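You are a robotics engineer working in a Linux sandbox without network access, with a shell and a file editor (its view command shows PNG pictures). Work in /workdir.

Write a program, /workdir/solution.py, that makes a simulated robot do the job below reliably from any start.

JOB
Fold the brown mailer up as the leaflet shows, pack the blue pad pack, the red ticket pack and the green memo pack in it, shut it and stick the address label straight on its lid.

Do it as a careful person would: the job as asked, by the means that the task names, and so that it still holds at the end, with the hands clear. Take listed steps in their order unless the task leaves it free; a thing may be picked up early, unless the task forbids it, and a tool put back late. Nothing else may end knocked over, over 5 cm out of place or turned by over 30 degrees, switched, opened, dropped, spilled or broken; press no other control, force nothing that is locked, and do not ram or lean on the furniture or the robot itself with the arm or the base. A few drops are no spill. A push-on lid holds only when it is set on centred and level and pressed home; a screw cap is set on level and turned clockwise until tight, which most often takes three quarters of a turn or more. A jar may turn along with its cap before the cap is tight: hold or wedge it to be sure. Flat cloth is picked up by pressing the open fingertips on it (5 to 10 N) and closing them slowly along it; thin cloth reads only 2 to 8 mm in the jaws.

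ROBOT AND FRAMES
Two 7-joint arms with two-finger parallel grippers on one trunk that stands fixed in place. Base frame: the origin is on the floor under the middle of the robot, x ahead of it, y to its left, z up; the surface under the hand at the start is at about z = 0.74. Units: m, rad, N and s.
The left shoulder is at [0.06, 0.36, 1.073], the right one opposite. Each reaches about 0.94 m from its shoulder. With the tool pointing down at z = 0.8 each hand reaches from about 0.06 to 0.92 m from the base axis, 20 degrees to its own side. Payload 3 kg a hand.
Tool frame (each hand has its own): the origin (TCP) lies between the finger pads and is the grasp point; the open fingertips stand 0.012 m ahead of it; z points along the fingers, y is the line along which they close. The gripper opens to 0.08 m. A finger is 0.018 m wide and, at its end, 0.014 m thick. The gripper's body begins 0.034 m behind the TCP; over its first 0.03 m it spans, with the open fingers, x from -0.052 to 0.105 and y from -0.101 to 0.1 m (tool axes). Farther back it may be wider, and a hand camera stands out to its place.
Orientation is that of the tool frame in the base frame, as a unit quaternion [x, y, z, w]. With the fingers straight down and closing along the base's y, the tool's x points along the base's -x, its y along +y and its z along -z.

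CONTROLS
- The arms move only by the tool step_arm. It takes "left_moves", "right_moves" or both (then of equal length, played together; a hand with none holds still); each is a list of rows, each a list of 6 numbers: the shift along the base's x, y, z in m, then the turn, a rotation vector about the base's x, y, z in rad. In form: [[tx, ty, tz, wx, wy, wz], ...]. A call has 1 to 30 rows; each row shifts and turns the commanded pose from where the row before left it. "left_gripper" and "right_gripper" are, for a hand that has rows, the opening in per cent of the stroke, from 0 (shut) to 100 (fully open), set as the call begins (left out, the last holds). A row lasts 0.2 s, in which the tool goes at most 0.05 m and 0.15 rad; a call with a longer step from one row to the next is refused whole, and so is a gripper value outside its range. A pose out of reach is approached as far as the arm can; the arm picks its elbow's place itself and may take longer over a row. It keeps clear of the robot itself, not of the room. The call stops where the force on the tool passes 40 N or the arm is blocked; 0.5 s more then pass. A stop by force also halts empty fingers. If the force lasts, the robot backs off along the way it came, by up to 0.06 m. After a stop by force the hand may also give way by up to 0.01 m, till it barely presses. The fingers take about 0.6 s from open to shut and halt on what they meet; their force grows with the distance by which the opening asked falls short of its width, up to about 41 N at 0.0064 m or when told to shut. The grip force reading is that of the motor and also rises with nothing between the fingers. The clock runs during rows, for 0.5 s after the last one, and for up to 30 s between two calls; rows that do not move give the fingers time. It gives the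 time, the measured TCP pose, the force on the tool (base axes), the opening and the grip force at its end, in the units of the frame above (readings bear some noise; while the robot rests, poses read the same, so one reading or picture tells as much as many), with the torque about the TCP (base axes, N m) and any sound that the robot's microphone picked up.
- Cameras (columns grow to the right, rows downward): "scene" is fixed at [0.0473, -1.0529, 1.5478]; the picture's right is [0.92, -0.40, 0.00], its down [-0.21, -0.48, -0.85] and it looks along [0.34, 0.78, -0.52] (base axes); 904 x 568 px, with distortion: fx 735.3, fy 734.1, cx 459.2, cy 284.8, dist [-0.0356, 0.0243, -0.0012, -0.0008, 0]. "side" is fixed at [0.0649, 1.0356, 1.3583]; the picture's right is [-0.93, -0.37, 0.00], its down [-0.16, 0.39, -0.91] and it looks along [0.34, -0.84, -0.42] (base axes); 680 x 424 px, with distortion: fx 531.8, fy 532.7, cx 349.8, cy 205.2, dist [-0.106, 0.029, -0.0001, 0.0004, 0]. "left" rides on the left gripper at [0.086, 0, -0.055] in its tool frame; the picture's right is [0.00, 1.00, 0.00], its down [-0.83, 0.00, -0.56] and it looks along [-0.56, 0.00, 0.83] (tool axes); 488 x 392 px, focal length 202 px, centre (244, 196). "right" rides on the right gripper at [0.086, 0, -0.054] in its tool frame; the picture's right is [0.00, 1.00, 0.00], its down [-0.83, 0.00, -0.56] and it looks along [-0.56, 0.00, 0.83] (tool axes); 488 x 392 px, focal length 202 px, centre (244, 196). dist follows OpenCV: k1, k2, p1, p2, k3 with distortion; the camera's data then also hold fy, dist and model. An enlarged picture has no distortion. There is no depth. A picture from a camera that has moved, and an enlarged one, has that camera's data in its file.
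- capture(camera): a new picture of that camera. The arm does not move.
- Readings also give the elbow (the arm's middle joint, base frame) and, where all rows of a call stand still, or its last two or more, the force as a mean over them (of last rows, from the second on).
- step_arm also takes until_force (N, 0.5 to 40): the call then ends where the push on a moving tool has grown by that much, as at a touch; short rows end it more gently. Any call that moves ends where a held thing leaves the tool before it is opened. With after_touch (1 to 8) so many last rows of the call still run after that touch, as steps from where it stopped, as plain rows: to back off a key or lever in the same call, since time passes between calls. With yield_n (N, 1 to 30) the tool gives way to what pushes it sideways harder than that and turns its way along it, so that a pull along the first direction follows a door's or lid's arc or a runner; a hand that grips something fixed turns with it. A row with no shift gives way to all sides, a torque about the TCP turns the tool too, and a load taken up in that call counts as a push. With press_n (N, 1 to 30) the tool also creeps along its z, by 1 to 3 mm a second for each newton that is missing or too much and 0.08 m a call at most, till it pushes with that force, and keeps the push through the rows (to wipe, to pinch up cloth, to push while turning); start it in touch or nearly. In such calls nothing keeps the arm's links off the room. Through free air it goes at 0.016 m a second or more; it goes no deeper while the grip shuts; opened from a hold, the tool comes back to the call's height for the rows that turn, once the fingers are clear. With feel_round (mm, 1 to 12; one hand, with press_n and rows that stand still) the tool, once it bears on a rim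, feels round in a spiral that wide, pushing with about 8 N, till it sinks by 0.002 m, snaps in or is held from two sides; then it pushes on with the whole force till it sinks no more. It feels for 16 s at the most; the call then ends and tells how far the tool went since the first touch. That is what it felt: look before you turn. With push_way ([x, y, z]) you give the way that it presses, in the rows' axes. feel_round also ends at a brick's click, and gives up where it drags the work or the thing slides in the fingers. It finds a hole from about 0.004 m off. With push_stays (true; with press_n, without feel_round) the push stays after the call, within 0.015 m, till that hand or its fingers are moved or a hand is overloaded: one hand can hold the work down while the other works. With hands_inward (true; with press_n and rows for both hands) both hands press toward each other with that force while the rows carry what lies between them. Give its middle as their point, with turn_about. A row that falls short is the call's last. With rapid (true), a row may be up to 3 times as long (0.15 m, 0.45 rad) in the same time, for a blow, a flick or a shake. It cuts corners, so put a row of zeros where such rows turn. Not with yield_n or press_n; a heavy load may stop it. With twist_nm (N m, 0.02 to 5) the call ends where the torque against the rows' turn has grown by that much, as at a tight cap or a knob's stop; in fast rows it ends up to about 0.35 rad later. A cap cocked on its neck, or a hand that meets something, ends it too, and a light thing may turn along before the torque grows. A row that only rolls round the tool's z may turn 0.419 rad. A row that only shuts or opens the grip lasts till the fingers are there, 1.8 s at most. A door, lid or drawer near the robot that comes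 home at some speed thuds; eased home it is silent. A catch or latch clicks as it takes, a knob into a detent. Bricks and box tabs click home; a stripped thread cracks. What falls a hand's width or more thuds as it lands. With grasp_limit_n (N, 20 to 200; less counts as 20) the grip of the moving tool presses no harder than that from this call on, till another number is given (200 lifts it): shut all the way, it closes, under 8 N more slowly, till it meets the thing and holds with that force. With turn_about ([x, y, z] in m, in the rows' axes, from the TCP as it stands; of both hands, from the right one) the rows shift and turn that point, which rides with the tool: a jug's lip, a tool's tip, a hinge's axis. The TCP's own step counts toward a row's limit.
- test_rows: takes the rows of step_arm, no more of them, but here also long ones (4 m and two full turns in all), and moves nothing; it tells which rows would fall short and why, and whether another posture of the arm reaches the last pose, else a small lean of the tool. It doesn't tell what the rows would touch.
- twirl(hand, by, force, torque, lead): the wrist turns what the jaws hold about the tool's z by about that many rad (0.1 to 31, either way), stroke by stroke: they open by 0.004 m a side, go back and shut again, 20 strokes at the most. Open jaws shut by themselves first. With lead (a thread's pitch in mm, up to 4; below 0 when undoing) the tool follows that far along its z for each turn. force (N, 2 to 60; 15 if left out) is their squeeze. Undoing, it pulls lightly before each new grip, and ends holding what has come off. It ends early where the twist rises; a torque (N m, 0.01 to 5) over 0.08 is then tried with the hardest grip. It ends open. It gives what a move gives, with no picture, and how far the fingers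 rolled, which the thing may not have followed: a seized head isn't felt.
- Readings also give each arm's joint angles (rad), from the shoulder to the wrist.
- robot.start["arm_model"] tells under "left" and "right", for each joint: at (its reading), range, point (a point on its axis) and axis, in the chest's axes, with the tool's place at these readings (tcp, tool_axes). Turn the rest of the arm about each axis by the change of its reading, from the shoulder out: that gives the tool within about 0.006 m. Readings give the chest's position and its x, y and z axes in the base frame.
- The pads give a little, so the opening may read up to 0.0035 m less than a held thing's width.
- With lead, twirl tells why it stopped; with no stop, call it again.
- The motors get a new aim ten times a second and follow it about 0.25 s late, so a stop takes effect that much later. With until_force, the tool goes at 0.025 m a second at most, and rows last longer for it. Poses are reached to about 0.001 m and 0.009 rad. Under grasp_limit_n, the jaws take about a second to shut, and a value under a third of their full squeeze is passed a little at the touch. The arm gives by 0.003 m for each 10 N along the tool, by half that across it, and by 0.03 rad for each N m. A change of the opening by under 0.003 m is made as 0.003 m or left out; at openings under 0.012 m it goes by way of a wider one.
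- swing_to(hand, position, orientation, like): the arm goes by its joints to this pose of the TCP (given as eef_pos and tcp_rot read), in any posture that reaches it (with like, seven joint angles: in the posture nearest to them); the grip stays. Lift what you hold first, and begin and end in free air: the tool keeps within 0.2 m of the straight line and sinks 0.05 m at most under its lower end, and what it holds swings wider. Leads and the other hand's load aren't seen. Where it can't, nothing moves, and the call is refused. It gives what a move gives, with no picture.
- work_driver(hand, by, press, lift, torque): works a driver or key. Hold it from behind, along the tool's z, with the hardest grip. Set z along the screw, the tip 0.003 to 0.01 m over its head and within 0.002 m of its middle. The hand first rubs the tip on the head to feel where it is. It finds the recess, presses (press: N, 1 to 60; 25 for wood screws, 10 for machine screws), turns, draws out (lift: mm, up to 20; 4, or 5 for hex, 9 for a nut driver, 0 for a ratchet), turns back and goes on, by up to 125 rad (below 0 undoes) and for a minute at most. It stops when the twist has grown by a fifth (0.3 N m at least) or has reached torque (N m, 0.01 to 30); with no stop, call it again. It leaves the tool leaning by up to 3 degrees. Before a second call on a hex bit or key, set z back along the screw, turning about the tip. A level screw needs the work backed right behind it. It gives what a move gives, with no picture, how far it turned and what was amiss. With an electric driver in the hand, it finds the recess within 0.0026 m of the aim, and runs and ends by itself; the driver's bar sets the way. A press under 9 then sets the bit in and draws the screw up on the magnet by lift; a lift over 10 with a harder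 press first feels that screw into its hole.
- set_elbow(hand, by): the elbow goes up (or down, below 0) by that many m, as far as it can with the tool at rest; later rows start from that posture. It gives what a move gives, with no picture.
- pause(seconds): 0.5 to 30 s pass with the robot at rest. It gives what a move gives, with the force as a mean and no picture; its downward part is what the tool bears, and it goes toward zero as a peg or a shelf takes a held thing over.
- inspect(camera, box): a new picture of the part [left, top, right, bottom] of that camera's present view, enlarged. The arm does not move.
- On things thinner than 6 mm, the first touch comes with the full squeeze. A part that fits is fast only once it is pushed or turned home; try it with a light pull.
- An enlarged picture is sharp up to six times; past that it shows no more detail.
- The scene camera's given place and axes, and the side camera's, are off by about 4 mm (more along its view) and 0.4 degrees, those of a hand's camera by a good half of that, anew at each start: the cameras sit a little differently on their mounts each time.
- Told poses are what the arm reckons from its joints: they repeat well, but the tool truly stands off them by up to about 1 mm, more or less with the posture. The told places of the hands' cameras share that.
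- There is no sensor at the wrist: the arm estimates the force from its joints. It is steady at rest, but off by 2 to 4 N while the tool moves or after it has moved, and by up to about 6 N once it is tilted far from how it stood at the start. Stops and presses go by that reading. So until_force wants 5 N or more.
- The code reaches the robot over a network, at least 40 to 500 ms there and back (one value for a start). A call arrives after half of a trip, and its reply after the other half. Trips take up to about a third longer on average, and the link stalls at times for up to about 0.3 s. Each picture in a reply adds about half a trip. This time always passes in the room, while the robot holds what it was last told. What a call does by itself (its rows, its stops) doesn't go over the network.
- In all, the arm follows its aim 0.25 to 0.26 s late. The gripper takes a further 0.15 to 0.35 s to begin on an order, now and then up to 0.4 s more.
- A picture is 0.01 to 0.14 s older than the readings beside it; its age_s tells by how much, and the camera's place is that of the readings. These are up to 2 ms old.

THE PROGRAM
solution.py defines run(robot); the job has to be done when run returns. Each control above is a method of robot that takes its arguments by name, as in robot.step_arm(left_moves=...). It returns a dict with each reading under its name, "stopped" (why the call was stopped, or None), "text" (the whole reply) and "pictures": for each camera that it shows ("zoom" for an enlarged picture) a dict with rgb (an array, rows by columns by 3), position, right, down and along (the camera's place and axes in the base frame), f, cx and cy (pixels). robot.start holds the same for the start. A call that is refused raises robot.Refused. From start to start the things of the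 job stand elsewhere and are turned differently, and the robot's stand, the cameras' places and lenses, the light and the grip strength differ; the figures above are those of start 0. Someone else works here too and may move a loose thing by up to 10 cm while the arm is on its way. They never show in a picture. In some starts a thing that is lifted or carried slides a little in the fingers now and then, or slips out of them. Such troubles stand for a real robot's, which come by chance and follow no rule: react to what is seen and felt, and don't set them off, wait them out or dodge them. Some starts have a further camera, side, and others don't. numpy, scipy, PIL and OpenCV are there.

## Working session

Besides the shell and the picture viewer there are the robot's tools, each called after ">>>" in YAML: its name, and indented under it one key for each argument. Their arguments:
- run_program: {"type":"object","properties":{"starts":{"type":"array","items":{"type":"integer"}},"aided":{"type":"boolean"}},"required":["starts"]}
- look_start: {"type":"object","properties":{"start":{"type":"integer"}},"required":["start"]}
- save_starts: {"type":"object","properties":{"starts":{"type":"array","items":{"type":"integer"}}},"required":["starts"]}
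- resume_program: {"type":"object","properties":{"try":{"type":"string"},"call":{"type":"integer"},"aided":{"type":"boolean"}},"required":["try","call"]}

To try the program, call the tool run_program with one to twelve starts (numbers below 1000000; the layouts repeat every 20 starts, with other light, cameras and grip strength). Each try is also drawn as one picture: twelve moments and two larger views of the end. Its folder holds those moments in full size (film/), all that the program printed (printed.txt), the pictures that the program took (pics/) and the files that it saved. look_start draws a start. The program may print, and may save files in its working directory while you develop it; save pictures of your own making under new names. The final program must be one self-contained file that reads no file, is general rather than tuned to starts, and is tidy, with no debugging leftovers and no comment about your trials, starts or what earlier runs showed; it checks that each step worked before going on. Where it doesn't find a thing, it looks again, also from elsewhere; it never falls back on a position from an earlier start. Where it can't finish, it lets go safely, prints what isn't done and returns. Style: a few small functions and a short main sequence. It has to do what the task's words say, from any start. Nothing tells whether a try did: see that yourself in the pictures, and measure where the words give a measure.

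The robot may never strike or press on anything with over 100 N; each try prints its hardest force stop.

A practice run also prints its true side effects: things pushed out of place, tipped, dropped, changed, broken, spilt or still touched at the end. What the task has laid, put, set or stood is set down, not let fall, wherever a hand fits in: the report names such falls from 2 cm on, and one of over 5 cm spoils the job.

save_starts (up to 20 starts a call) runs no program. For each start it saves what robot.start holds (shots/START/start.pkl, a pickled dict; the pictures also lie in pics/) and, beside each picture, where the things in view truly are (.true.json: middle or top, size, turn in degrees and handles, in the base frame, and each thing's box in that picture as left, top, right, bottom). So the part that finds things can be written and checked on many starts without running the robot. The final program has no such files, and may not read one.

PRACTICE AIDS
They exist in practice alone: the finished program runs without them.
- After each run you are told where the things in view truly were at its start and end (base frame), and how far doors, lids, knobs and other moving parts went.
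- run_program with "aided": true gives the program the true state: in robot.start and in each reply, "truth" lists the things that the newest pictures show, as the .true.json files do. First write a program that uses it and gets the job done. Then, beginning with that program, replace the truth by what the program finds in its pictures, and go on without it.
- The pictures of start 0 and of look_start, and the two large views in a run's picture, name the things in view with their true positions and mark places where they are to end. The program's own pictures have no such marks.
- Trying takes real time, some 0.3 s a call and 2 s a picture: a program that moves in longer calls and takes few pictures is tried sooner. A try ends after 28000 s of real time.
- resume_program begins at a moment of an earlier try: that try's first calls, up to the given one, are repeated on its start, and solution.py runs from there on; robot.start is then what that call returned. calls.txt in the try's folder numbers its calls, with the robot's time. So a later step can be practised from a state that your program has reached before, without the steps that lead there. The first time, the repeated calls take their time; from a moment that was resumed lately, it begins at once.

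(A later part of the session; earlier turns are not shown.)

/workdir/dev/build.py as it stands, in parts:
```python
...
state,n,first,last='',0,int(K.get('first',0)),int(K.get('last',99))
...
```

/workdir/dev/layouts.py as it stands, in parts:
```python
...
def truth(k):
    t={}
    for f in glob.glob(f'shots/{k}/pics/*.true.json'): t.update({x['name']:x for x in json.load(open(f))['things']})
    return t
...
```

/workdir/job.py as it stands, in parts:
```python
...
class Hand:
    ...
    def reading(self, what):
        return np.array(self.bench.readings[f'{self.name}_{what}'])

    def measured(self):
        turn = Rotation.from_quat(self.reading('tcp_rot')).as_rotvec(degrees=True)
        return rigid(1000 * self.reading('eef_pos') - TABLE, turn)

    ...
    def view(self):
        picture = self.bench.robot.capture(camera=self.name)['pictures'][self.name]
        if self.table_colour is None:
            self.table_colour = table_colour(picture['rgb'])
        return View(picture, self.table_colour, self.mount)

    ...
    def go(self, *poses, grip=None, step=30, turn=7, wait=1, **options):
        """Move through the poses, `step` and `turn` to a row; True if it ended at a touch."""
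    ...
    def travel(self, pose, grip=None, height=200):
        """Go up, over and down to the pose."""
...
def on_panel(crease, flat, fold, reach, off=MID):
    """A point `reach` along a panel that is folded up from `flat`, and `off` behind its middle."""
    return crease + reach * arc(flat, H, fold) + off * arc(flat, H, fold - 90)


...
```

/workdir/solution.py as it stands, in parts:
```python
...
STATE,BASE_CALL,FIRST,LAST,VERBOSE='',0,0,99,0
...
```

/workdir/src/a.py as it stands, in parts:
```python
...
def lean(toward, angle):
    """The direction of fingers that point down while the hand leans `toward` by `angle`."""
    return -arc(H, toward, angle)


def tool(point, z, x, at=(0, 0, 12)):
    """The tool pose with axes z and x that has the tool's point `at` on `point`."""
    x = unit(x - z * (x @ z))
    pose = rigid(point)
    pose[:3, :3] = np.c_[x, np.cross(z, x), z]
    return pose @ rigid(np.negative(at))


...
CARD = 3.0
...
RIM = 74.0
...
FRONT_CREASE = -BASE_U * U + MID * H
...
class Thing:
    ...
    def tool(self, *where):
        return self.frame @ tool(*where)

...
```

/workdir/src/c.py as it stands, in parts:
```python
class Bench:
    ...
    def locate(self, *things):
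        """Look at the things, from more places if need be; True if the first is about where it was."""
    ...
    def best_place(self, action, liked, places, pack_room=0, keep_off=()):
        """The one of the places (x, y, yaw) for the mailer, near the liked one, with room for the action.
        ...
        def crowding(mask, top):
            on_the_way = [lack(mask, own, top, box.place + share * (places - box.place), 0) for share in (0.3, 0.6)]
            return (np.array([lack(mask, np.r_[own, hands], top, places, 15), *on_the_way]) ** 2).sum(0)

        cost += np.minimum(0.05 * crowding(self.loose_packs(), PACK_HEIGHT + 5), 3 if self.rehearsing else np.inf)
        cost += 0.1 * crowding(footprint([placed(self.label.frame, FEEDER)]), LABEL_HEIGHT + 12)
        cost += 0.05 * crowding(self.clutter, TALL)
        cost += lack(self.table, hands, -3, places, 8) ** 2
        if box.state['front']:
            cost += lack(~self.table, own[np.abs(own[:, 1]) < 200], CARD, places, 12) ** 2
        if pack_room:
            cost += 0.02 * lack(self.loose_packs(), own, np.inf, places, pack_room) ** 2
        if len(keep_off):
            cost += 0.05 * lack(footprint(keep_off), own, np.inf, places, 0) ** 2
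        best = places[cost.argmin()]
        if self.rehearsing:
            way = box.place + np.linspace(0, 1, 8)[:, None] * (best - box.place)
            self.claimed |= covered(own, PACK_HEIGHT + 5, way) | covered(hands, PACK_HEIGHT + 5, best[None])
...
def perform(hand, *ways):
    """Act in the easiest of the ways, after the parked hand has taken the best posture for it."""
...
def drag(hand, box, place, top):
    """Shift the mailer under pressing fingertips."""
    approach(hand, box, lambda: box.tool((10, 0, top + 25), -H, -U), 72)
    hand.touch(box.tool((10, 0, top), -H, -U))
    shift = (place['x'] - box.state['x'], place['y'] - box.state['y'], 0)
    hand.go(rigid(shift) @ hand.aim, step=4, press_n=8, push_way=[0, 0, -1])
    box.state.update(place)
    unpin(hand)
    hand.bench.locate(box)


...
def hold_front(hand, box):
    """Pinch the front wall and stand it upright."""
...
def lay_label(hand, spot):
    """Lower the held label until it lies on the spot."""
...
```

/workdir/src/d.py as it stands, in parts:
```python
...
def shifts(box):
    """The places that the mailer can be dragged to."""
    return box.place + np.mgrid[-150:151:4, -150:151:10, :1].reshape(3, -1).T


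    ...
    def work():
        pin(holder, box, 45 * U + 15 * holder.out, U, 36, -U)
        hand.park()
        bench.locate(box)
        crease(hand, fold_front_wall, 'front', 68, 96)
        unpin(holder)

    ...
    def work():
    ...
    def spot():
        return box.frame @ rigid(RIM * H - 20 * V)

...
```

```bash
cd /workdir; cat src/d.py; cat dev/tail.py; cat dev/build.py
```

```text
# --------------------------------------------------------------------- stages

PLACES = np.mgrid[330:620:12, -200:201:12, -30:31:7.5].reshape(3, -1).T.astype(float)


def shifts(box):
    """The places that the mailer can be dragged to."""
    return box.place + np.mgrid[-150:151:4, -150:151:10, :1].reshape(3, -1).T


def crease(hand, stroke, fold, least, most):
    """Make a fold with the stroke, unless it is there already, and see that it stays within these angles."""
    bench, box = hand.bench, hand.bench.mailer
    if least <= box.state[fold] <= most and not bench.rehearsing:
        return
    try:
        perform(hand, lambda: (stroke(hand, box), hand.park()))
    finally:
        box.expect(fold, (least + most) / 2)
    bench.locate(box)
    bench.check(least <= box.state[fold] <= most, f'the fold "{fold}" stands at {box.state[fold]:.0f} degrees')


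def while_held(holder, hold, work, liked, **needs):
    """Take hold of the mailer, slide it to where there is room for the work, and do that."""
    bench, box = holder.bench, holder.bench.mailer
    bench.locate(box, bench.label, *bench.packs)
    place = bench.best_place(lambda: (hold(holder, box), work()), liked, PLACES, **needs)

    def action():
        hold(holder, box)
        carry(holder, box, **place)
        holder.other.park()
        bench.locate(box)
        work()

    perform(holder, action)


def move_pack(hand, pack, put):
    """Pick the pack up, with whichever grip is easiest, and `put(along, tilt)` it somewhere."""
    def way(along, tilt):
        return lambda: (fetch(hand, pack, along, tilt), put(along, tilt), hand.park())

    perform(hand, *[way(along, tilt) for tilt in (0, 15, -15) for along in (U, -U)])


def make_room(bench):
    """Set aside the packs that lie where the mailer is going to be while it is still wide."""
    hand = bench.left
    bench.locate(bench.mailer, bench.label, *bench.packs)
    bench.claimed = footprint([])
    bench.rehearse(lambda: (raise_front_wall(bench), raise_back_wall(bench), close_side(bench, hand)))
    for pack in bench.packs:
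        if (grown(bench.claimed, 5) & footprint(pack.solids(pack.frame))).any():
            place = bench.spare_place(pack)
            move_pack(hand, pack, lambda along, tilt: set_down(hand, pack, along, tilt, place))
            bench.locate(pack)


def raise_front_wall(bench):
    box, hand, holder = bench.mailer, bench.right, bench.left

    def work():
        pin(holder, box, 45 * U + 15 * holder.out, U, 36, -U)
        hand.park()
        bench.locate(box)
        crease(hand, fold_front_wall, 'front', 68, 96)
        unpin(holder)

    bench.locate(box, bench.label, *bench.packs)
    place = bench.best_place(lambda: (work(), hold_front(hand, box)), (460, 30, box.state['yaw']), shifts(box))
    perform(holder, lambda: drag(holder, box, place, CARD))
    perform(holder, work)


def raise_back_wall(bench):
    box, hand, holder = bench.mailer, bench.left, bench.right

    def pin_side():
        release_front(holder, box)
        pin(holder, box, 180 * holder.out, holder.out, 24, holder.out, grip=50)

    def start():
        break_back_crease(holder, box)
        box.expect('back', 25)
        reach_under_tuck(hand, box)
        box.expect('back', 38)
        pin_side()
        box.expect('back', 79)
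        sweep_back_wall(hand, box)
        hand.park()

    def work():
        if box.state['back'] < 60:
            perform(hand, start)
            bench.locate(box)
            bench.check(box.state['back'] > 60, 'the back wall did not come up')
        else:
            pin_side()
        box.state['back'] = min(box.state['back'], 78)
        crease(hand, crease_back_wall, 'back', 79, 93)
        unpin(holder)

    while_held(holder, hold_front, work, (470, 20, 13))


def close_side(bench, hand):
    """Turn both ears in and roll the side wall over them."""
    box, holder = bench.mailer, hand.other
    first = box.state[f'{holder.name} top'] < 45

    def back_ear(hand, box):
        carry(holder, box, pitch=20)
        fold_back_ear(hand, box)
        hand.park()
        carry(holder, box, pitch=0)

    def roll():
        raise_side(hand, box)
        if not first:
            release_front(holder, box)
            holder.park()
        lock_side(hand, box)
        hand.park()

    def work():
        crease(hand, back_ear, f'{hand.name} back ear', 65, 105)
        crease(hand, fold_front_ear, f'{hand.name} front ear', 65, 105)
        if first:
            perform(hand, lambda: (nudge_back_wall(hand, box), hand.park()))
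        perform(hand, roll)
        if first:
            release_front(holder, box)
            holder.park()

    while_held(holder, hold_front, work, (525, 20 - 40 * hand.sign, -3 + 4 * hand.sign))
    for fold, angle in (('front ear', 90), ('back ear', 90), ('outer', 90), ('top', 84), ('inner', 96)):
        box.fix(f'{hand.name} {fold}', angle)
    box.state.update(front=89, back=89)
    box.slack.update(lid=3, tuck=4)


def fold_lid_flaps(bench, hand):
    """Fold the hand's wing in; after the second wing, lay the lid back."""
    box, holder = bench.mailer, hand.other

    def lay_back(hand, box):
        open_lid(hand, box)
        box.expect('tuck', 60)

    def work():
        crease(hand, fold_wing, f'{hand.name} wing', 84, 110)
        if box.state[f'{holder.name} wing'] > 45:
            crease(hand, lay_back, 'lid', -75, -39)
        release_side(holder, box)
        holder.park()

    while_held(holder, hold_side, work, (510, 40 * hand.sign, -7 * hand.sign))


def put_in(hand, pack, floor):
    bench, box = hand.bench, hand.bench.mailer

    def put(_, tilt):
        stow(hand, box, pack, floor, tilt)
        bench.check(bench.rehearsing or showing(pack, [hand.view()]) > 0.3, f'the {pack.name} is not in the mailer')

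    bench.locate(box, pack)
    move_pack(hand, pack, put)


def pack_up(bench):
    box, hand, holder = bench.mailer, bench.left, bench.right

    def leave():
        release_front(hand, box)
        hand.park()
        if bench.rehearsing:
            pin_rim(holder, box)
            lower_lid(hand, box)

    def work():
        pin_rim(holder, box)
        for count, pack in enumerate(bench.packs):
            if not pack.state['z']:
                put_in(hand, pack, CARD + count * PACK_HEIGHT)
        unpin(holder)

    while_held(hand, hold_front, leave, (500, -30, 0), pack_room=85)
    perform(holder, work)


def shut_lid(bench):
    box, hand, holder = bench.mailer, bench.left, bench.right

    def shut(hand, box):
        tuck_in(hand, box)
        box.fix('tuck', 90)

    def work():
        pin_rim(holder, box)
        bench.locate(box)
        crease(hand, lower_lid, 'lid', 5, 51)
        crease(hand, shut, 'lid', 86, 96)
        unpin(holder)

    bench.locate(box)
    perform(holder, work)


def stick_label(bench):
    box, label, hand, helper = bench.mailer, bench.label, bench.right, bench.left

    def spot():
        return box.frame @ rigid(RIM * H - 20 * V)

    def bring():
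        peel(hand, label)
        lay_label(hand, spot())
        perform(helper, tack)

    def tack():
        tack_label(helper, spot())
        leave_label(hand, spot())
        hand.park()
        unpin(helper)

    bench.locate(box, label)
    apron = placed(label.frame, prism(oblong(-140, 0, -200, 60), 0, 0))
    place = bench.best_place(lambda: lay_label(hand, spot()), (500, 0, box.state['yaw']), shifts(box), keep_off=[apron])
    perform(helper, lambda: drag(helper, box, place, RIM))
    perform(hand, bring)
    perform(helper, lambda: (smooth_label(helper, spot()), helper.park()))


STAGES = [
    ('find the things', Bench.survey),
    ('make room', make_room),
    ('raise the front wall', raise_front_wall),
    ('raise the back wall', raise_back_wall),
    ('close the left side', lambda bench: close_side(bench, bench.left)),
    ('close the right side', lambda bench: close_side(bench, bench.right)),
    ('fold the right wing', lambda bench: fold_lid_flaps(bench, bench.right)),
    ('fold the left wing and the tuck', lambda bench: fold_lid_flaps(bench, bench.left)),
    ('put the packs in', pack_up),
    ('shut the lid', shut_lid),
    ('stick the label on', stick_label),
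]


def succeeds(bench, name, stage):
    """Try a stage up to three times; each try takes up what is left of it."""
    for _ in range(3):
        try:
            stage(bench)
            return True
        except Trouble as trouble:
            print(f'{name}: {trouble}')
            bench.let_go()
    return False


def run(robot):
    bench = Bench(robot)
    for index, (name, stage) in enumerate(STAGES):
        if not succeeds(bench, name, stage):
            print('not done:', '; '.join(name for name, _ in STAGES[index:]))
            return
    print('done')


# ---------------------------------------------------------------- dev hooks
import base64, pickle, sys, time, traceback
np.set_printoptions(precision=1, suppress=True, linewidth=200)
SHORT = lambda n: (n.replace('brown mailer ', '').replace('lid wing', 'wing').replace('wall top', 'top').replace(' wall', '').replace(' flap', ''))
TINY = lambda n: n.replace('left ', 'l').replace('right ', 'r').replace('front ear', 'fe').replace('back ear', 'be')
class Spy:
    def __init__(s, robot):
        s.r, s.start, s.Refused, s.n, s.truth, s.t, s.looks = robot, dict(robot.start), robot.Refused, BASE_CALL, {}, 0, []
        s.note(s.start)
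    def note(s, r):
        for t in r.get('truth') or []: s.truth[t['name']] = dict(t, when=s.n)
        s.t = r.get('time_s', s.t)
    def __getattr__(s, name):
        def f(**k):
            s.n += 1
            r = getattr(s.r, name)(**k); s.note(r)
            odd = [l for l in r['text'].split('\n') if any(w in l for w in ('heard', 'out of reach', 'fell short', 'meet'))]
            if (r.get('stopped') and 'as much as was asked' not in r['stopped']) or odd:
                print(f'   #{s.n} {where()}', (r.get('stopped') or '')[:90], [l[:110] for l in odd])
            if name == 'step_arm' and 'press_n' not in k:
                for h in ('left', 'right'):
                    if h + '_moves' in k and np.linalg.norm(r[h + '_force']) > 15: print(f'   #{s.n} {where()} {h} F', np.array(r[h + '_force']))
            return r
        return f
def where():
    f = sys._getframe(2)
    while f.f_code.co_name in ('go', 'travel', 'call', 'touch', 'rise', 'approach', 'grip', 'press', 'take_posture', 'view', '<listcomp>', '<lambda>', 'locate', 'recognise', 'spy_recognise', 'perform'): f = f.f_back
    return f.f_code.co_name
_recognise, _fit, _view, _best = Bench.recognise, fit, Hand.view, Bench.best_place
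def spy_view(hand):
    v = _view(hand); v.call, v.hand = hand.bench.robot.n, hand.name; return v
def spy_fit(thing, views, *a):
    thing.q = _fit(thing, views, *a); return thing.q
def versus(spy, thing):
    T = {n: t for n, t in spy.truth.items() if t['when'] >= spy.n - 3}; o = ''
    t = T.get(thing.name)
    if t:
        e = thing.place - [1000 * t['centre'][0], 1000 * t['centre'][1], t['yaw'] + 90 * (thing.colour in ('brown', 'white'))]
        e[2] = (e[2] + 90) % 180 - 90; o = f' err{e}' + (f" tilt{t['tilt']}" if t['tilt'] > 1 else '')
    if thing.colour == 'brown':
        now = {SHORT(n): t['now'] for n, t in T.items() if 'now' in t}
        o += ' ' + ' '.join(f'{TINY(k)}={thing.state[k]:.0f}' + (f'/{now[k]:.0f}' if k in now else '') for k in thing.panels
                            if k in thing.fresh0 or abs(now.get(k, thing.state[k]) - thing.state[k]) > 4)
    return o
def spy_recognise(bench, thing, views):
    before = copy(thing); before.state, before.slack = dict(thing.state), dict(thing.slack); thing.fresh0 = list(thing.fresh)
    ok = _recognise(bench, thing, views); spy = bench.robot; shown = showing(thing, views)
    spy.looks.append(dict(n=spy.n, before=vars(before), after=dict(thing.state), ok=ok, views=[(v.call, v.hand) for v in views],
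                          truth={n: t for n, t in spy.truth.items() if t['when'] >= spy.n - 3},
                          cams={h.name: (h.mount.copy(), h.table_colour) for h in bench.hands}))
    text = versus(spy, thing)
    if not ok or thing.colour == 'brown' or VERBOSE or np.abs(thing.place - before.place).max() > 3:
        print(f' #{spy.n} {spy.t:.0f}s {where()} {thing.colour}{"" if ok else " NOT FOUND"} {thing.place} q{thing.q:.2f} s{shown:.2f}{text}')
    return ok
def spy_best(bench, *a, **k):
    place = _best(bench, *a, **k)
    if not bench.rehearsing: print('  place', place if not isinstance(place, dict) else np.array(list(place.values())))
    return place
Bench.recognise, fit, Hand.view, Bench.best_place = spy_recognise, spy_fit, spy_view, spy_best
def snapshot(bench):
    return dict(n=bench.robot.n, start={k: bench.robot.start[k] for k in ('arm_model', 'chest position')},
                things=[vars(t) for t in (bench.mailer, bench.label, *bench.packs)],
                hands=[{k: v for k, v in vars(h).items() if k not in ('bench', 'arm')} for h in bench.hands],
                maps={k: np.packbits(getattr(bench, k)) for k in ('table', 'clutter') if getattr(bench, k) is not None})
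def run(robot):
    spy = Spy(robot); state = pickle.loads(base64.b64decode(STATE)) if STATE else None
    if state: spy.start.update(state['start'])
    bench = Bench(spy)
    if state:
        for t, d in zip((bench.mailer, bench.label, *bench.packs), state['things']): vars(t).update({k: d[k] for k in ('state', 'slack', 'fresh')})
        for h, d in zip(bench.hands, state['hands']): vars(h).update(d); h.reckon()
        for k, m in state['maps'].items(): setattr(bench, k, np.unpackbits(m)[:GRID[..., 0].size].reshape(GRID.shape[:2]) > 0)
    t0 = time.process_time()
    try:
        SETUP(bench)
        for i, (name, stage) in list(enumerate(STAGES))[FIRST:LAST]:
            pickle.dump(snapshot(bench), open(f'state{i}.pkl', 'wb'))
            print(f'== {i} {name} #{spy.n} {spy.t:.0f}s cpu {time.process_time() - t0:.0f}')
            if not succeeds(bench, name, stage): print('NOT DONE'); break
        else: pickle.dump(snapshot(bench), open(f'state{i + 1}.pkl', 'wb')); print(f'END #{spy.n} {spy.t:.0f}s cpu {time.process_time() - t0:.0f}')
    except Exception: traceback.print_exc(file=sys.stdout)
    pickle.dump(spy.looks, open('looks.pkl', 'wb'))
def SETUP(bench): pass
"""python dev/build.py [run first [last]] [x=extra.py] : solution.py with dev hooks"""
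import sys,glob,base64,pickle
A=[a for a in sys.argv[1:] if '=' not in a]; K=dict(a.split('=',1) for a in sys.argv[1:] if '=' in a)
job=''.join(open(f'/workdir/src/{c}.py').read() for c in 'abcd'); open('/workdir/job.py','w').write(job)
state,n,first,last='',0,int(K.get('first',0)),int(K.get('last',99))
if A:
    first=int(A[1]); raw=open(glob.glob(f'/workdir/runs/{A[0]}*/state{first}.pkl')[0],'rb').read(); n=pickle.loads(raw)['n']; state=base64.b64encode(raw).decode(); print('resume at call',n)
    first=int(K.get('first',first))
open('/workdir/solution.py','w').write(job+f'\nSTATE,BASE_CALL,FIRST,LAST,VERBOSE={state!r},{n},{first},{last},{K.get("v",0)}\n'+open('/workdir/dev/tail.py').read()+(open(K['x']).read() if 'x' in K else ''))
```

```bash
cd /workdir; export OMP_NUM_THREADS=1 OPENBLAS_NUM_THREADS=1; python dev/build.py
```

```text
(no output)
```

>>> run_program:
  starts: [18]
  aided: true

```text
start 18: the program ran to its end; ended at 355 s after 160 calls; force stops 1, the hardest at 40 N; side effects: none; picture: runs/063_start18/film.png
truly, at the start (base frame, m): brown mailer middle [0.395, -0.028, 0.741], turned -95.0 degrees; blue pad pack middle [0.601, 0.227, 0.748], turned -161.0 degrees; brown mailer inside top [0.399, -0.029, 0.743], turned -95.0 degrees; red ticket pack middle [0.578, 0.139, 0.748], turned 178.0 degrees; green memo pack middle [0.365, 0.236, 0.748], turned -151.0 degrees; address label middle [0.562, -0.269, 0.816], turned -122.0 degrees; label feeder middle [0.606, -0.298, 0.777], turned -122.0 degrees; brown mailer right lid wing middle [0.558, -0.14, 0.741], turned to 0.0 degrees (shut 90.0, open 0.0); brown mailer right back ear middle [0.472, -0.138, 0.741], turned to 0.0 degrees (shut 90.0, open 0.0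); brown mailer tuck flap middle [0.648, -0.049, 0.741], turned to -0.0 degrees (shut 90.0, open 0.0); brown mailer lid middle [0.567, -0.043, 0.741], turned to -0.0 degrees (shut 90.0, open 0.0); brown mailer left inner wall middle [0.411, 0.167, 0.741], turned to -0.0 degrees (shut 90.0, open 0.0); brown mailer back wall middle [0.482, -0.036, 0.741], turned to -0.0 degrees (shut 90.0, open 0.0); brown mailer left wall top middle [0.408, 0.129, 0.741], turned to -0.0 degrees (shut 90.0, open 0.0); brown mailer right wall top middle [0.382, -0.186, 0.741], turned to -0.0 degrees (shut 90.0, open 0.0); brown mailer right outer wall middle [0.385, -0.147, 0.741], turned to -0.0 degrees (shut 90.0, open 0.0)
truly, at the end (base frame, m): brown mailer middle [0.424, 0.009, 0.742], turned -97.0 degrees; blue pad pack middle [0.72, 0.278, 0.748], turned -180.0 degrees; brown mailer inside top [0.428, 0.008, 0.743], turned -97.0 degrees; red ticket pack middle [0.568, 0.295, 0.748], turned 180.0 degrees; green memo pack middle [0.359, 0.264, 0.748], turned -113.0 degrees; address label middle [0.562, -0.269, 0.816], turned -122.0 degrees; label feeder middle [0.606, -0.298, 0.777], turned -122.0 degrees; brown mailer left inner wall middle [0.447, 0.203, 0.742], turned to -0.0 degrees (shut 90.0, open 0.0); brown mailer right inner wall middle [0.402, -0.186, 0.742], turned to -0.0 degrees (shut 90.0, open 0.0); brown mailer left wall top middle [0.442, 0.166, 0.742], turned to -0.0 degrees (shut 90.0, open 0.0); brown mailer right wall top middle [0.406, -0.148, 0.742], turned to -0.0 degrees (shut 90.0, open 0.0); brown mailer left outer wall middle [0.438, 0.127, 0.742], turned to 0.0 degrees (shut 90.0, open 0.0); brown mailer right back ear middle [0.497, -0.103, 0.742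], turned to 0.0 degrees (shut 90.0, open 0.0); brown mailer right outer wall middle [0.411, -0.109, 0.742], turned to 0.0 degrees (shut 90.0, open 0.0); brown mailer left back ear middle [0.521, 0.101, 0.742], turned to 0.0 degrees (shut 90.0, open 0.0); brown mailer right lid wing middle [0.583, -0.108, 0.742], turned to 0.0 degrees (shut 90.0, open 0.0)
truly, parts that move: brown mailer right lid wing turns from 90 (shut) to 0 (open) degrees: 0 at the start, 0 to 0 on the way, 0 at the end; brown mailer right back ear turns from 90 (shut) to 0 (open) degrees: 0 at the start, 0 to 0 on the way, 0 at the end; brown mailer tuck flap turns from 90 (shut) to 0 (open) degrees: -0 at the start, -0 to -0 on the way, -0 at the end; brown mailer lid turns from 90 (shut) to 0 (open) degrees: -0 at the start, -0 to -0 on the way, 0 at the end; brown mailer left inner wall turns from 90 (shut) to 0 (open) degrees: -0 at the start, -0 to -0 on the way, -0 at the end; brown mailer back wall turns from 90 (shut) to 0 (open) degrees: -0 at the start, -0 to -0 on the way, -0 at the end; brown mailer left wall top turns from 90 (shut) to 0 (open) degrees: -0 at the start, -0 to -0 on the way, -0 at the end; brown mailer right wall top turns from 90 (shut) to 0 (open) degrees: -0 at the start, -0 to -0 on the way, -0 at the end
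8 15s survey blue [600.8 227.1  19.4] q0.93 s0.75 err[-0.2  0.1  0.4]
 #8 15s survey red [578.5 139.1  -1.6] q0.90 s0.79 err[0.5 0.1 0.4]
 #8 15s survey green [364.8 235.9  29.4] q0.75 s0.58 err[-0.2 -0.1  0.4]
 #8 15s survey white [ 561.5 -269.3  -32.6] q0.93 s1.00 err[-0.5 -0.3 -0.6]
== 1 make room #8 15s cpu 11
 #10 15s make_room brown [395.1 -28.7  -4.7] q0.99 s0.98 err[ 0.1 -0.7  0.3] 
 #13 33s fetch blue [600.9 231.3  19. ] q0.92 s0.67 err[-0.1  4.3  0. ]
 #29 64s fetch red [579.3 143.2  -1.7] q0.99 s0.71 err[1.3 4.2 0.3]
== 2 raise the front wall #56 122s cpu 18
 #58 122s raise_front_wall brown [395.4 -28.8  -4.7] q0.99 s0.98 err[0.4 0.2 0.3] 
  place [405.4 -28.8  -4.7]
 #61 128s drag brown [395.7 -30.1  -4.6] q0.93 s0.82 err[ 0.7 -1.1  0.4] 
 #68 140s drag brown [402.5 -28.6  -4.8] q0.99 s0.98 err[-0.5  0.4  0.2] 
 #72 148s pin brown [402.6 -29.   -4.9] q0.87 s0.86 err[-0.4  0.   0.1] 
 #78 157s work brown [403.1 -30.5  -4.9] q0.85 s0.84 err[ 0.1 -1.5  0.1] 
   #82 fold_front_wall stopped in row 3 (left hand): the force on the tool passed its limit at 40 N (the readings []
raise the front wall: right hand: stopped in row 3 (left hand): the force on the tool passed its limit at 40 N (the readings are from after the stop); the commanded pose is now the measured one
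 #90 187s raise_front_wall brown [406.4 -29.5  -4.7] q0.99 s0.98 err[ 0.4 -0.5  0.3] front=-0/0
  place [428.4  20.5  -4.7]
 #93 194s drag brown [406.2 -30.8  -4.5] q0.88 s0.84 err[ 0.2 -1.8  0.5] 
 #100 208s drag brown [423.2  -6.8  -5.7] q0.99 s0.98 err[0.2 0.2 0.3] 
 #103 214s pin brown [423.5  -7.   -5.9] q0.87 s0.86 err[0.5 0.  0.1] 
 #109 224s work brown [423.6  -8.8  -5.8] q0.86 s0.86 err[-0.4 -1.8  0.2] 
 #120 262s crease brown [425.1  -9.8  -5.9] q0.84 s0.86 err[ 0.1 -1.8  0.1] front=2/0
raise the front wall: the fold "front" stands at 2 degrees
   #121 let_go left F [-3.6  2.  27.7]
 #125 271s raise_front_wall brown [424.5  -7.6  -5.8] q0.98 s0.98 err[-0.5  0.4  0.2] 
  place [422.5  22.4  -5.8]
 #128 277s drag brown [424.7  -8.7  -5.7] q0.88 s0.84 err[-0.3 -0.7  0.3] 
 #135 290s drag brown [423.    9.5  -6.5] q0.99 s0.98 err[-0.  -0.5  0.5] 
 #139 298s pin brown [423.4   9.4  -6.6] q0.89 s0.86 err[ 0.4 -0.6  0.4] 
 #145 306s work brown [423.4   7.6  -6.6] q0.86 s0.86 err[ 0.4 -2.4  0.4] 
 #157 346s crease brown [424.6   6.8  -6.7] q0.85 s0.86 err[ 0.6 -2.2  0.3] front=2/0
raise the front wall: the fold "front" stands at 2 degrees
   #158 let_go left F [-3.8  2.  26.9]
NOT DONE
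```

View /workdir/runs/063_start18/film.png

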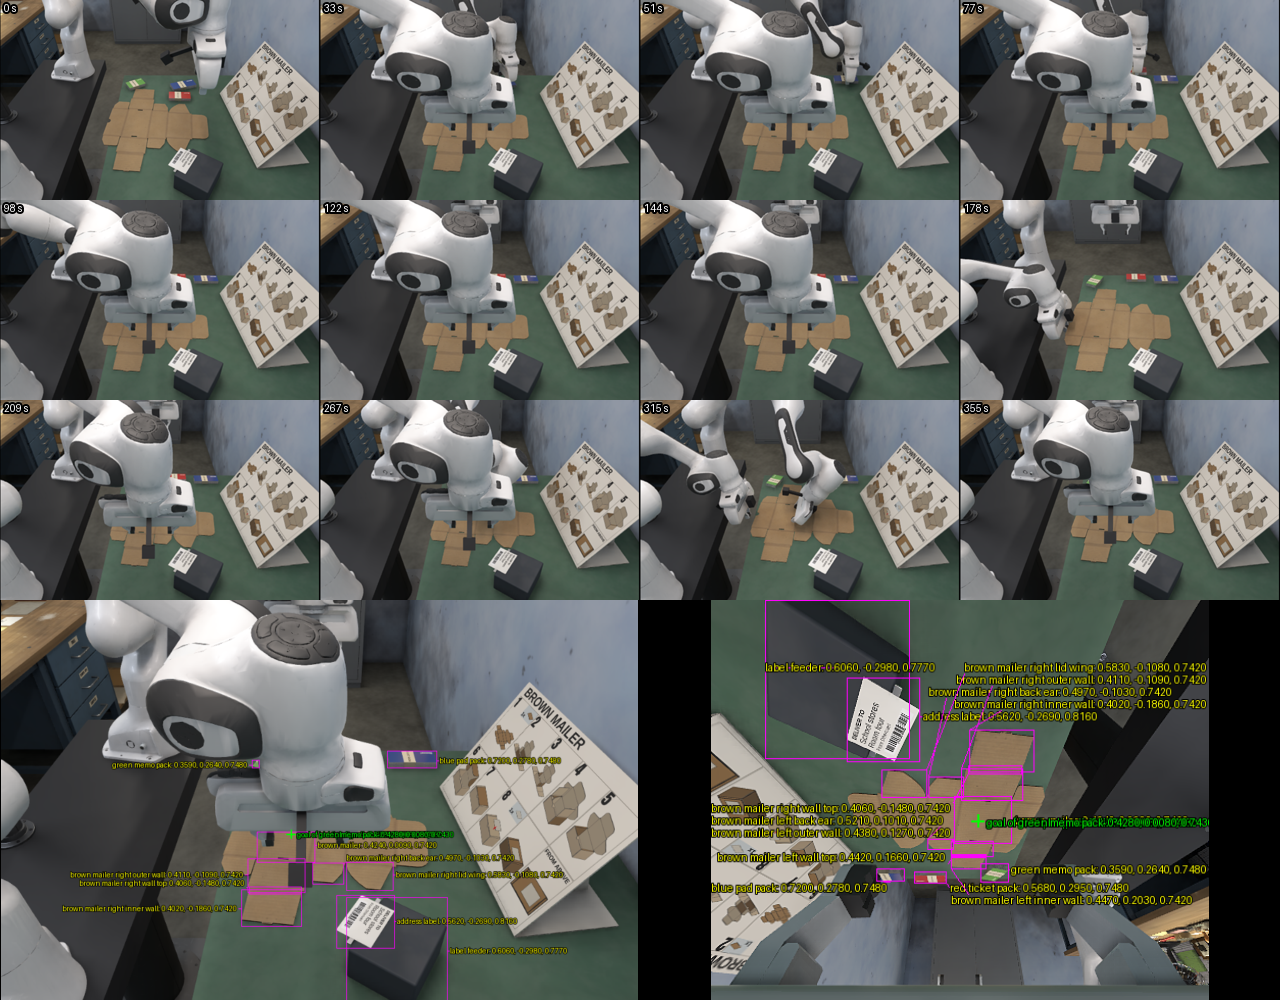

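```bash
cd /workdir; ls runs/063_start18 runs/063_start18/film; sed -n 74,125p runs/063_start18/calls.txt | cut -c1-260; grep -n "place\|work brown" runs/061_start18/printed.txt
```

```text
runs/063_start18:
calls.txt
film
film.png
looks.pkl
pics
printed.txt
solution.py
state0.pkl
state1.pkl
state2.pkl

runs/063_start18/film:
00_0s.png
01_33s.png
02_51s.png
03_77s.png
04_98s.png
05_122s.png
06_144s.png
07_178s.png
08_209s.png
09_267s.png
10_315s.png
11_355s.png
74 152.9 s step_arm
75 155.5 s step_arm
76 157.0 s step_arm
77 157.2 s capture
78 157.5 s capture
79 160.5 s swing_to
80 166.2 s step_arm
81 168.4 s step_arm
82 169.7 s step_arm
83 171.6 s step_arm
84 174.0 s step_arm
85 178.3 s step_arm
86 180.6 s step_arm
87 182.9 s step_arm
88 187.4 s step_arm
89 187.7 s capture
90 188.0 s capture
91 193.7 s step_arm
92 193.9 s capture
93 194.2 s capture
94 195.9 s step_arm
95 198.0 s step_arm
96 201.7 s step_arm
97 203.7 s step_arm
98 208.0 s step_arm
99 208.2 s capture
100 208.5 s capture
101 214.2 s step_arm
102 214.4 s capture
103 214.8 s capture
104 216.7 s step_arm
105 218.8 s step_arm
106 221.3 s step_arm
107 223.6 s step_arm
108 223.8 s capture
109 224.2 s capture
110 230.3 s step_arm
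111 232.2 s step_arm
112 236.7 s step_arm
113 238.9 s step_arm
114 245.6 s step_arm
115 252.3 s step_arm
116 253.8 s step_arm
117 257.1 s step_arm
118 261.7 s step_arm
119 261.9 s capture
120 262.3 s capture
121 264.6 s step_arm
122 266.9 s step_arm
123 271.3 s step_arm
124 271.5 s capture
125 271.9 s capture
12:  place [401.4 -38.5  -4.7]
16: #29 52s work brown [400.8 -33.   -4.4] q0.92 s0.84 err[-0.2  1.  -0.4] 
24:  place [414. -32.   0.]
36:  place [414. -32.   0.]
41: #119 274s work brown [409.1 -33.7  -0.2] q0.80 s0.97 err[ 0.1 -0.7 -0.2] back=22/22
```

```bash
cd /workdir; cat > dev/e.py <<'EOF'
def SETUP(bench):
    box, hand = bench.mailer, bench.right
    box.state.update(x=403.1, y=-30.5, yaw=-4.9)
    def show(tag):
        print(tag, 'L', bench.left.reading('force'), bench.left.measured()[:3,3], 'R', hand.reading('force'), hand.measured()[:3,3], hand.aim[:3,3])
    def at(fold, reach, tilt=20, depth=12):
        point = on_panel(FRONT_CREASE + 35 * hand.out, -U, fold, reach)
        return box.tool(point, lean(-U, tilt), -U, (-9, 0, depth))
    show('start')
    hand.travel(at(20, 90, 14, 2), 0); show('travel')
    hand.go(at(0, 84, 14, 2), at(0, 76, 14, 2), step=10); show('76')
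    for r in (74, 73, 72, 71, 70, 69):
        hand.go(at(0, r, 14, 2), step=4); show(r)
    for f in (2, 4, 9, 14, 19):
        hand.go(at(f, 69, 14 + f / 4, 2), step=4); show(f)
    hand.view(); bench.left.view()
    print({k: v.get('now') for k, v in bench.robot.truth.items() if 'front wall' in k})
EOF
python dev/build.py 063 2 last=0 x=dev/e.py
```

```text
resume at call 56
```

>>> resume_program:
  try: "063"
  call: 79
  aided: true

```text
refused: try: one of 054_start18, 055_start18, 056_start18, 057_start18, 058_start18, 059_start18, 060_start2, 060_start0, 060_start1, 061_start18, 062_start18, 063_start18
```

>>> resume_program:
  try: "063_start18"
  call: 79
  aided: true

```text
start 18: the program ran to its end; ended at 182 s after 15 calls; force stops 0; side effects: mailer is still touched; mailer front is still touched; picture: runs/064_start18/film.png
truly, at the start (base frame, m): brown mailer middle [0.395, -0.028, 0.741], turned -95.0 degrees; blue pad pack middle [0.601, 0.227, 0.748], turned -161.0 degrees; brown mailer inside top [0.399, -0.029, 0.743], turned -95.0 degrees; red ticket pack middle [0.578, 0.139, 0.748], turned 178.0 degrees; green memo pack middle [0.365, 0.236, 0.748], turned -151.0 degrees; address label middle [0.562, -0.269, 0.816], turned -122.0 degrees; label feeder middle [0.606, -0.298, 0.777], turned -122.0 degrees; brown mailer right lid wing middle [0.558, -0.14, 0.741], turned to 0.0 degrees (shut 90.0, open 0.0); brown mailer right back ear middle [0.472, -0.138, 0.741], turned to 0.0 degrees (shut 90.0, open 0.0); brown mailer tuck flap middle [0.648, -0.049, 0.741], turned to -0.0 degrees (shut 90.0, open 0.0); brown mailer lid middle [0.567, -0.043, 0.741], turned to -0.0 degrees (shut 90.0, open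 0.0); brown mailer left inner wall middle [0.411, 0.167, 0.741], turned to -0.0 degrees (shut 90.0, open 0.0); brown mailer back wall middle [0.482, -0.036, 0.741], turned to -0.0 degrees (shut 90.0, open 0.0); brown mailer left wall top middle [0.408, 0.129, 0.741], turned to -0.0 degrees (shut 90.0, open 0.0); brown mailer right wall top middle [0.382, -0.186, 0.741], turned to -0.0 degrees (shut 90.0, open 0.0); brown mailer right outer wall middle [0.385, -0.147, 0.741], turned to -0.0 degrees (shut 90.0, open 0.0)
truly, at the end (base frame, m): brown mailer middle [0.405, -0.03, 0.745], turned -95.0 degrees; blue pad pack middle [0.72, 0.278, 0.748], turned -180.0 degrees; brown mailer inside top [0.409, -0.03, 0.746], turned -95.0 degrees; red ticket pack middle [0.568, 0.295, 0.748], turned 180.0 degrees; green memo pack middle [0.359, 0.264, 0.748], turned -113.0 degrees; address label middle [0.562, -0.269, 0.816], turned -122.0 degrees; brown mailer back wall middle [0.492, -0.037, 0.741], turned to 3.4 degrees (shut 90.0, open 0.0); brown mailer front wall middle [0.32, -0.022, 0.756], turned to 9.7 degrees (shut 90.0, open 0.0); brown mailer right front ear middle [0.312, -0.125, 0.755], turned to 0.0 degrees (shut 90.0, open 0.0); brown mailer left back ear middle [0.499, 0.066, 0.741], turned to 0.0 degrees (shut 90.0, open 0.0); brown mailer left outer wall middle [0.415, 0.089, 0.745], turned to 0.7 degrees (shut 90.0, open 0.0); brown mailer right back ear middle [0.481, -0.139, 0.741], turned to 0.0 degrees (shut 90.0, open 0.0); brown mailer lid middle [0.577, -0.044, 0.742], turned to -0.0 degrees (shut 90.0, open 0.0); brown mailer right outer wall middle [0.395, -0.148, 0.745], turned to 0.6 degrees (shut 90.0, open 0.0); brown mailer left front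 ear middle [0.329, 0.08, 0.755], turned to 0.0 degrees (shut 90.0, open 0.0); brown mailer left wall top middle [0.418, 0.128, 0.745], turned to -0.0 degrees (shut 90.0, open 0.0)
truly, parts that move: brown mailer right lid wing turns from 90 (shut) to 0 (open) degrees: 0 at the start, 0 to 0 on the way, 0 at the end; brown mailer right back ear turns from 90 (shut) to 0 (open) degrees: 0 at the start, 0 to 0 on the way, 0 at the end; brown mailer tuck flap turns from 90 (shut) to 0 (open) degrees: -0 at the start, -0 to -0 on the way, -0 at the end; brown mailer lid turns from 90 (shut) to 0 (open) degrees: -0 at the start, -0 to -0 on the way, -0 at the end; brown mailer left inner wall turns from 90 (shut) to 0 (open) degrees: -0 at the start, -0 to -0 on the way, -0 at the end; brown mailer back wall turns from 90 (shut) to 0 (open) degrees: -0 at the start, -0 to 3.4 on the way, 3.4 at the end; brown mailer left wall top turns from 90 (shut) to 0 (open) degrees: -0 at the start, -0 to -0 on the way, -0 at the end; brown mailer right wall top turns from 90 (shut) to 0 (open) degrees: -0 at the start, -0 to -0 on the way, -0 at the end
start L [-6.6  4.3 27.2] [448.8 -18.5  17.5] R [ 0.5 -0.9  1.2] [ 468.6 -321.1  272.5] [ 468.6 -321.1  272.5]
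travel L [-6.1  4.2 27.1] [449.  -18.6  17.5] R [-0.6 -1.   1.2] [255.  -53.4  31.1] [255.  -53.4  31.1]
76 L [-6.2  4.1 27.2] [449.  -18.7  17.5] R [-0.9 -1.4  1.3] [264.1 -54.   -0.2] [263.8 -53.7  -0.5]
74 L [-6.1  3.9 27.3] [449.1 -18.7  17.5] R [-0.7 -1.2  0.6] [265.9 -53.6  -0.3] [265.8 -53.9  -0.5]
73 L [-6.   4.  27.2] [449.1 -18.7  17.5] R [-0.8 -1.6  0.3] [266.7 -53.7  -0.4] [266.8 -53.9  -0.5]
72 L [-5.9  3.9 27.1] [449.1 -18.8  17.5] R [-1.  -1.2  0. ] [267.3 -53.7  -0.2] [267.8 -54.   -0.5]
71 L [-4.8  2.5 26.9] [449.2 -18.8  17.5] R [-2.  0.  0.] [269.  -54.4  -0.5] [268.8 -54.1  -0.5]
70 L [-4.8  2.4 26.7] [449.2 -18.8  17.5] R [-4.3 -0.6 -0.2] [269.2 -54.4  -0.5] [269.8 -54.2  -0.5]
69 L [-3.3  1.6 26.3] [449.7 -18.9  17.5] R [-3.8 -2.2  0.3] [269.9 -54.5  -0.2] [270.8 -54.3  -0.5]
2 L [-3.4  1.5 26.3] [449.7 -18.9  17.5] R [-2.2 -1.7 -0.6] [269.9 -54.4   1.8] [270.8 -54.3   1.8]
4 L [-5.6  3.1 29.6] [449.8 -18.9  17.5] R [-3.2 -0.5 -0.1] [270.1 -54.6   3.7] [270.8 -54.3   4.1]
9 L [-5.2  2.7 29.8] [449.9 -18.9  17.5] R [-3.4 -0.9 -0.5] [270.5 -54.6  10. ] [271.4 -54.3   9.9]
14 L [-2.6  2.1 26.3] [450.1 -19.   17.7] R [-4.2 -1.  -1. ] [271.5 -54.8  14.9] [272.5 -54.4  15.7]
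19 L [-3.1  2.9 28.6] [450.7 -19.   17.9] R [-6.2 -1.6 -0.5] [272.8 -54.9  20.8] [274.  -54.6  21.3]
{'brown mailer front wall': 9.7}
Traceback (most recent call last):
  File "solution.py", line 1625, in run
    else: pickle.dump(snapshot(bench), open(f'state{i + 1}.pkl', 'wb')); print(f'END #{spy.n} {spy.t:.0f}s cpu {time.process_time() - t0:.0f}')
                                                    ^
UnboundLocalError: cannot access local variable 'i' where it is not associated with a value
```

```bash
cd /workdir; python - <<'EOF'
import re
def sub(f, a, b):
    s=open(f).read(); assert s.count(a)==1,(f,a,s.count(a)); open(f,'w').write(s.replace(a,b))
sub('src/c.py',"if box.state['front']:\n","if box.state['front'] > 45:\n")
sub('src/c.py',"""    hand.go(at(0, 84, 14, 2), at(0, 76, 14, 2), step=10)
    hand.go(*[at(fold, 69, 14 + fold / 4, 2) for fold in (0, *range(4, 40, 5))], step=4)
""","""    hand.go(at(0, 84, 14, 2), at(0, 74, 14, 2), step=10, wait=0)
    hand.go(at(0, 69, 14, 2), step=1)
    hand.go(*[at(fold, 69, 14 + fold / 4, 2) for fold in range(4, 40, 5)], step=4)
""")
sub('src/c.py',"step=4, press_n=8, push_way","step=4, press_n=13, push_way")
sub('src/d.py',"""def move_pack(hand""","""def drag_to(hand, top, work, liked, **needs):
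    \"\"\"Drag the mailer, by its face at the height `top`, to where there is room for the work.\"\"\"
    bench, box = hand.bench, hand.bench.mailer
    bench.locate(box, bench.label, *bench.packs)
    for _ in range(3):
        place = bench.best_place(work, (*liked, box.state['yaw']), shifts(box), **needs)
        if abs(place['x'] - box.state['x']) < 6 and abs(place['y'] - box.state['y']) < 25:
            return
        perform(hand, lambda: drag(hand, box, place, top))


def move_pack(hand""")
sub('src/d.py',"""    bench.locate(box, bench.label, *bench.packs)
    place = bench.best_place(lambda: (work(), hold_front(hand, box)), (460, 30, box.state['yaw']), shifts(box))
    perform(holder, lambda: drag(holder, box, place, CARD))
""","""    drag_to(holder, CARD, lambda: (work(), hold_front(hand, box)), (460, 30))
""")
sub('src/d.py',"""    place = bench.best_place(lambda: lay_label(hand, spot()), (500, 0, box.state['yaw']), shifts(box), keep_off=[apron])
    perform(helper, lambda: drag(helper, box, place, RIM))
""","""    drag_to(helper, RIM, lambda: lay_label(hand, spot()), (500, 0), keep_off=[apron])
""")
sub('dev/tail.py',"        SETUP(bench)\n","        SETUP(bench); i = FIRST - 1\n")
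EOF
cat > dev/sub.py <<'EOF'
def sub(f, a, b):
    f='/workdir/src/'+f+'.py' if len(f)==1 else f
    s=open(f).read(); assert s.count(a)==1,(f,a,s.count(a)); open(f,'w').write(s.replace(a,b))
EOF
python dev/build.py 063 2
```

```text
resume at call 56
```

>>> resume_program:
  try: "063_start18"
  call: 56
  aided: true

```text
start 18: the program ran to its end; ended at 224 s after 52 calls; force stops 0; side effects: none; picture: runs/065_start18/film.png
truly, at the start (base frame, m): brown mailer middle [0.395, -0.028, 0.741], turned -95.0 degrees; blue pad pack middle [0.601, 0.227, 0.748], turned -161.0 degrees; brown mailer inside top [0.399, -0.029, 0.743], turned -95.0 degrees; red ticket pack middle [0.578, 0.139, 0.748], turned 178.0 degrees; green memo pack middle [0.365, 0.236, 0.748], turned -151.0 degrees; address label middle [0.562, -0.269, 0.816], turned -122.0 degrees; label feeder middle [0.606, -0.298, 0.777], turned -122.0 degrees; brown mailer right lid wing middle [0.558, -0.14, 0.741], turned to 0.0 degrees (shut 90.0, open 0.0); brown mailer right back ear middle [0.472, -0.138, 0.741], turned to 0.0 degrees (shut 90.0, open 0.0); brown mailer tuck flap middle [0.648, -0.049, 0.741], turned to -0.0 degrees (shut 90.0, open 0.0); brown mailer lid middle [0.567, -0.043, 0.741], turned to -0.0 degrees (shut 90.0, open 0.0); brown mailer left inner wall middle [0.411, 0.167, 0.741], turned to -0.0 degrees (shut 90.0, open 0.0); brown mailer back wall middle [0.482, -0.036, 0.741], turned to -0.0 degrees (shut 90.0, open 0.0); brown mailer left wall top middle [0.408, 0.129, 0.741], turned to -0.0 degrees (shut 90.0, open 0.0); brown mailer right wall top middle [0.382, -0.186, 0.741], turned to -0.0 degrees (shut 90.0, open 0.0); brown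 mailer right outer wall middle [0.385, -0.147, 0.741], turned to -0.0 degrees (shut 90.0, open 0.0)
truly, at the end (base frame, m): brown mailer middle [0.415, -0.03, 0.741], turned -94.0 degrees; blue pad pack middle [0.72, 0.278, 0.748], turned -180.0 degrees; brown mailer inside top [0.419, -0.031, 0.743], turned -94.0 degrees; red ticket pack middle [0.568, 0.295, 0.748], turned 180.0 degrees; green memo pack middle [0.359, 0.264, 0.748], turned -113.0 degrees; address label middle [0.562, -0.269, 0.816], turned -122.0 degrees; brown mailer front wall middle [0.343, -0.025, 0.77], turned to 53.4 degrees (shut 90.0, open 0.0); brown mailer right front ear middle [0.336, -0.128, 0.769], turned to 0.0 degrees (shut 90.0, open 0.0); brown mailer right outer wall middle [0.407, -0.149, 0.742], turned to 0.1 degrees (shut 90.0, open 0.0); brown mailer left front ear middle [0.351, 0.077, 0.769], turned to 0.0 degrees (shut 90.0, open 0.0); brown mailer right wall top middle [0.404, -0.188, 0.742], turned to -0.0 degrees (shut 90.0, open 0.0); brown mailer back wall middle [0.502, -0.037, 0.742], turned to 0.0 degrees (shut 90.0, open 0.0); brown mailer right back ear middle [0.493, -0.139, 0.742], turned to 0.0 degrees (shut 90.0, open 0.0); brown mailer left outer wall middle [0.424, 0.088, 0.742], turned to 0.2 degrees (shut 90.0, open 0.0); brown mailer right inner wall middle [0.402, -0.226, 0.742], turned to -0.0 degrees (shut 90.0, open 0.0); brown mailer left wall top middle [0.426, 0.127, 0.742], turned to -0.0 degrees (shut 90.0, open 0.0)
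truly, parts that move: brown mailer right lid wing turns from 90 (shut) to 0 (open) degrees: 0 at the start, 0 to 0 on the way, 0 at the end; brown mailer right back ear turns from 90 (shut) to 0 (open) degrees: 0 at the start, 0 to 0 on the way, 0 at the end; brown mailer tuck flap turns from 90 (shut) to 0 (open) degrees: -0 at the start, -0 to -0 on the way, -0 at the end; brown mailer lid turns from 90 (shut) to 0 (open) degrees: -0 at the start, -0 to -0 on the way, -0 at the end; brown mailer left inner wall turns from 90 (shut) to 0 (open) degrees: -0 at the start, -0 to -0 on the way, -0 at the end; brown mailer back wall turns from 90 (shut) to 0 (open) degrees: -0 at the start, -0 to 4.8 on the way, 0 at the end; brown mailer left wall top turns from 90 (shut) to 0 (open) degrees: -0 at the start, -0 to -0 on the way, -0 at the end; brown mailer right wall top turns from 90 (shut) to 0 (open) degrees: -0 at the start, -0 to -0 on the way, -0 at the end
== 2 raise the front wall #56 122s cpu 0
 #58 122s drag_to brown [395.6 -28.8  -4.7] q0.99 s0.98 err[0.6 0.2 0.3] 
  place [405.6 -28.8  -4.7]
 #61 128s drag brown [395.5 -30.   -4.6] q0.92 s0.82 err[ 0.5 -1.   0.4] 
 #68 140s drag brown [404.4 -29.2  -4.7] q0.99 s0.98 err[ 0.4 -0.2  0.3] 
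  place [406.4 -29.2  -4.7]
 #72 148s pin brown [404.6 -29.9  -4.8] q0.82 s0.86 err[ 0.6 -0.9  0.2] 
 #78 157s work brown [404.9 -31.1  -4.8] q0.85 s0.86 err[ 0.9 -2.1  0.2] 
   #85 fold_front_wall  ["right hand out of reach, approached as far as the arm can: row 6 (row 6: the arm would meet the robot's body; "]
raise the front wall: right hand: out of reach
   #87 let_go  ["right hand out of reach, approached as far as the arm can: row 3 (row 3: the arm would meet the robot's body; "]
right hand: out of reach
   #88 let_go left F [-0.6  1.3 27.2]
 #92 190s drag_to brown [415.5 -30.3  -3.8] q0.78 s0.75 err[ 0.5 -0.3  0.2] front=6/53
 #92 190s drag_to white [ 554.5 -279.5  -30.6] q0.73 s0.92 err[ -7.5 -10.5   1.4]
  place [405.5 -30.3  -3.8]
   #94 drag  ['left hand out of reach, approached as far as the arm can: row 12 (row 12: the arm would meet the other arm; sh']
raise the front wall: left hand: out of reach
   #99 let_go  ["right hand out of reach, approached as far as the arm can: row 3 (row 3: the arm would meet the robot's body; "]
right hand: out of reach
 #101 207s drag_to brown [415.5 -30.3  -3.9] q0.77 s0.79 err[ 0.5 -0.3  0.1] front=5/53
 #101 207s drag_to white [ 561.4 -270.6  -31.1] q0.67 s1.00 err[-0.6 -1.6  0.9]
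  place [405.5 -30.3  -3.9]
   #103 drag  ['left hand out of reach, approached as far as the arm can: row 12 (row 12: the arm would meet the other arm; sh']
raise the front wall: left hand: out of reach
   #108 let_go  ["right hand out of reach, approached as far as the arm can: row 1 (row 1: the arm would meet the robot's body; "]
right hand: out of reach
NOT DONE
```

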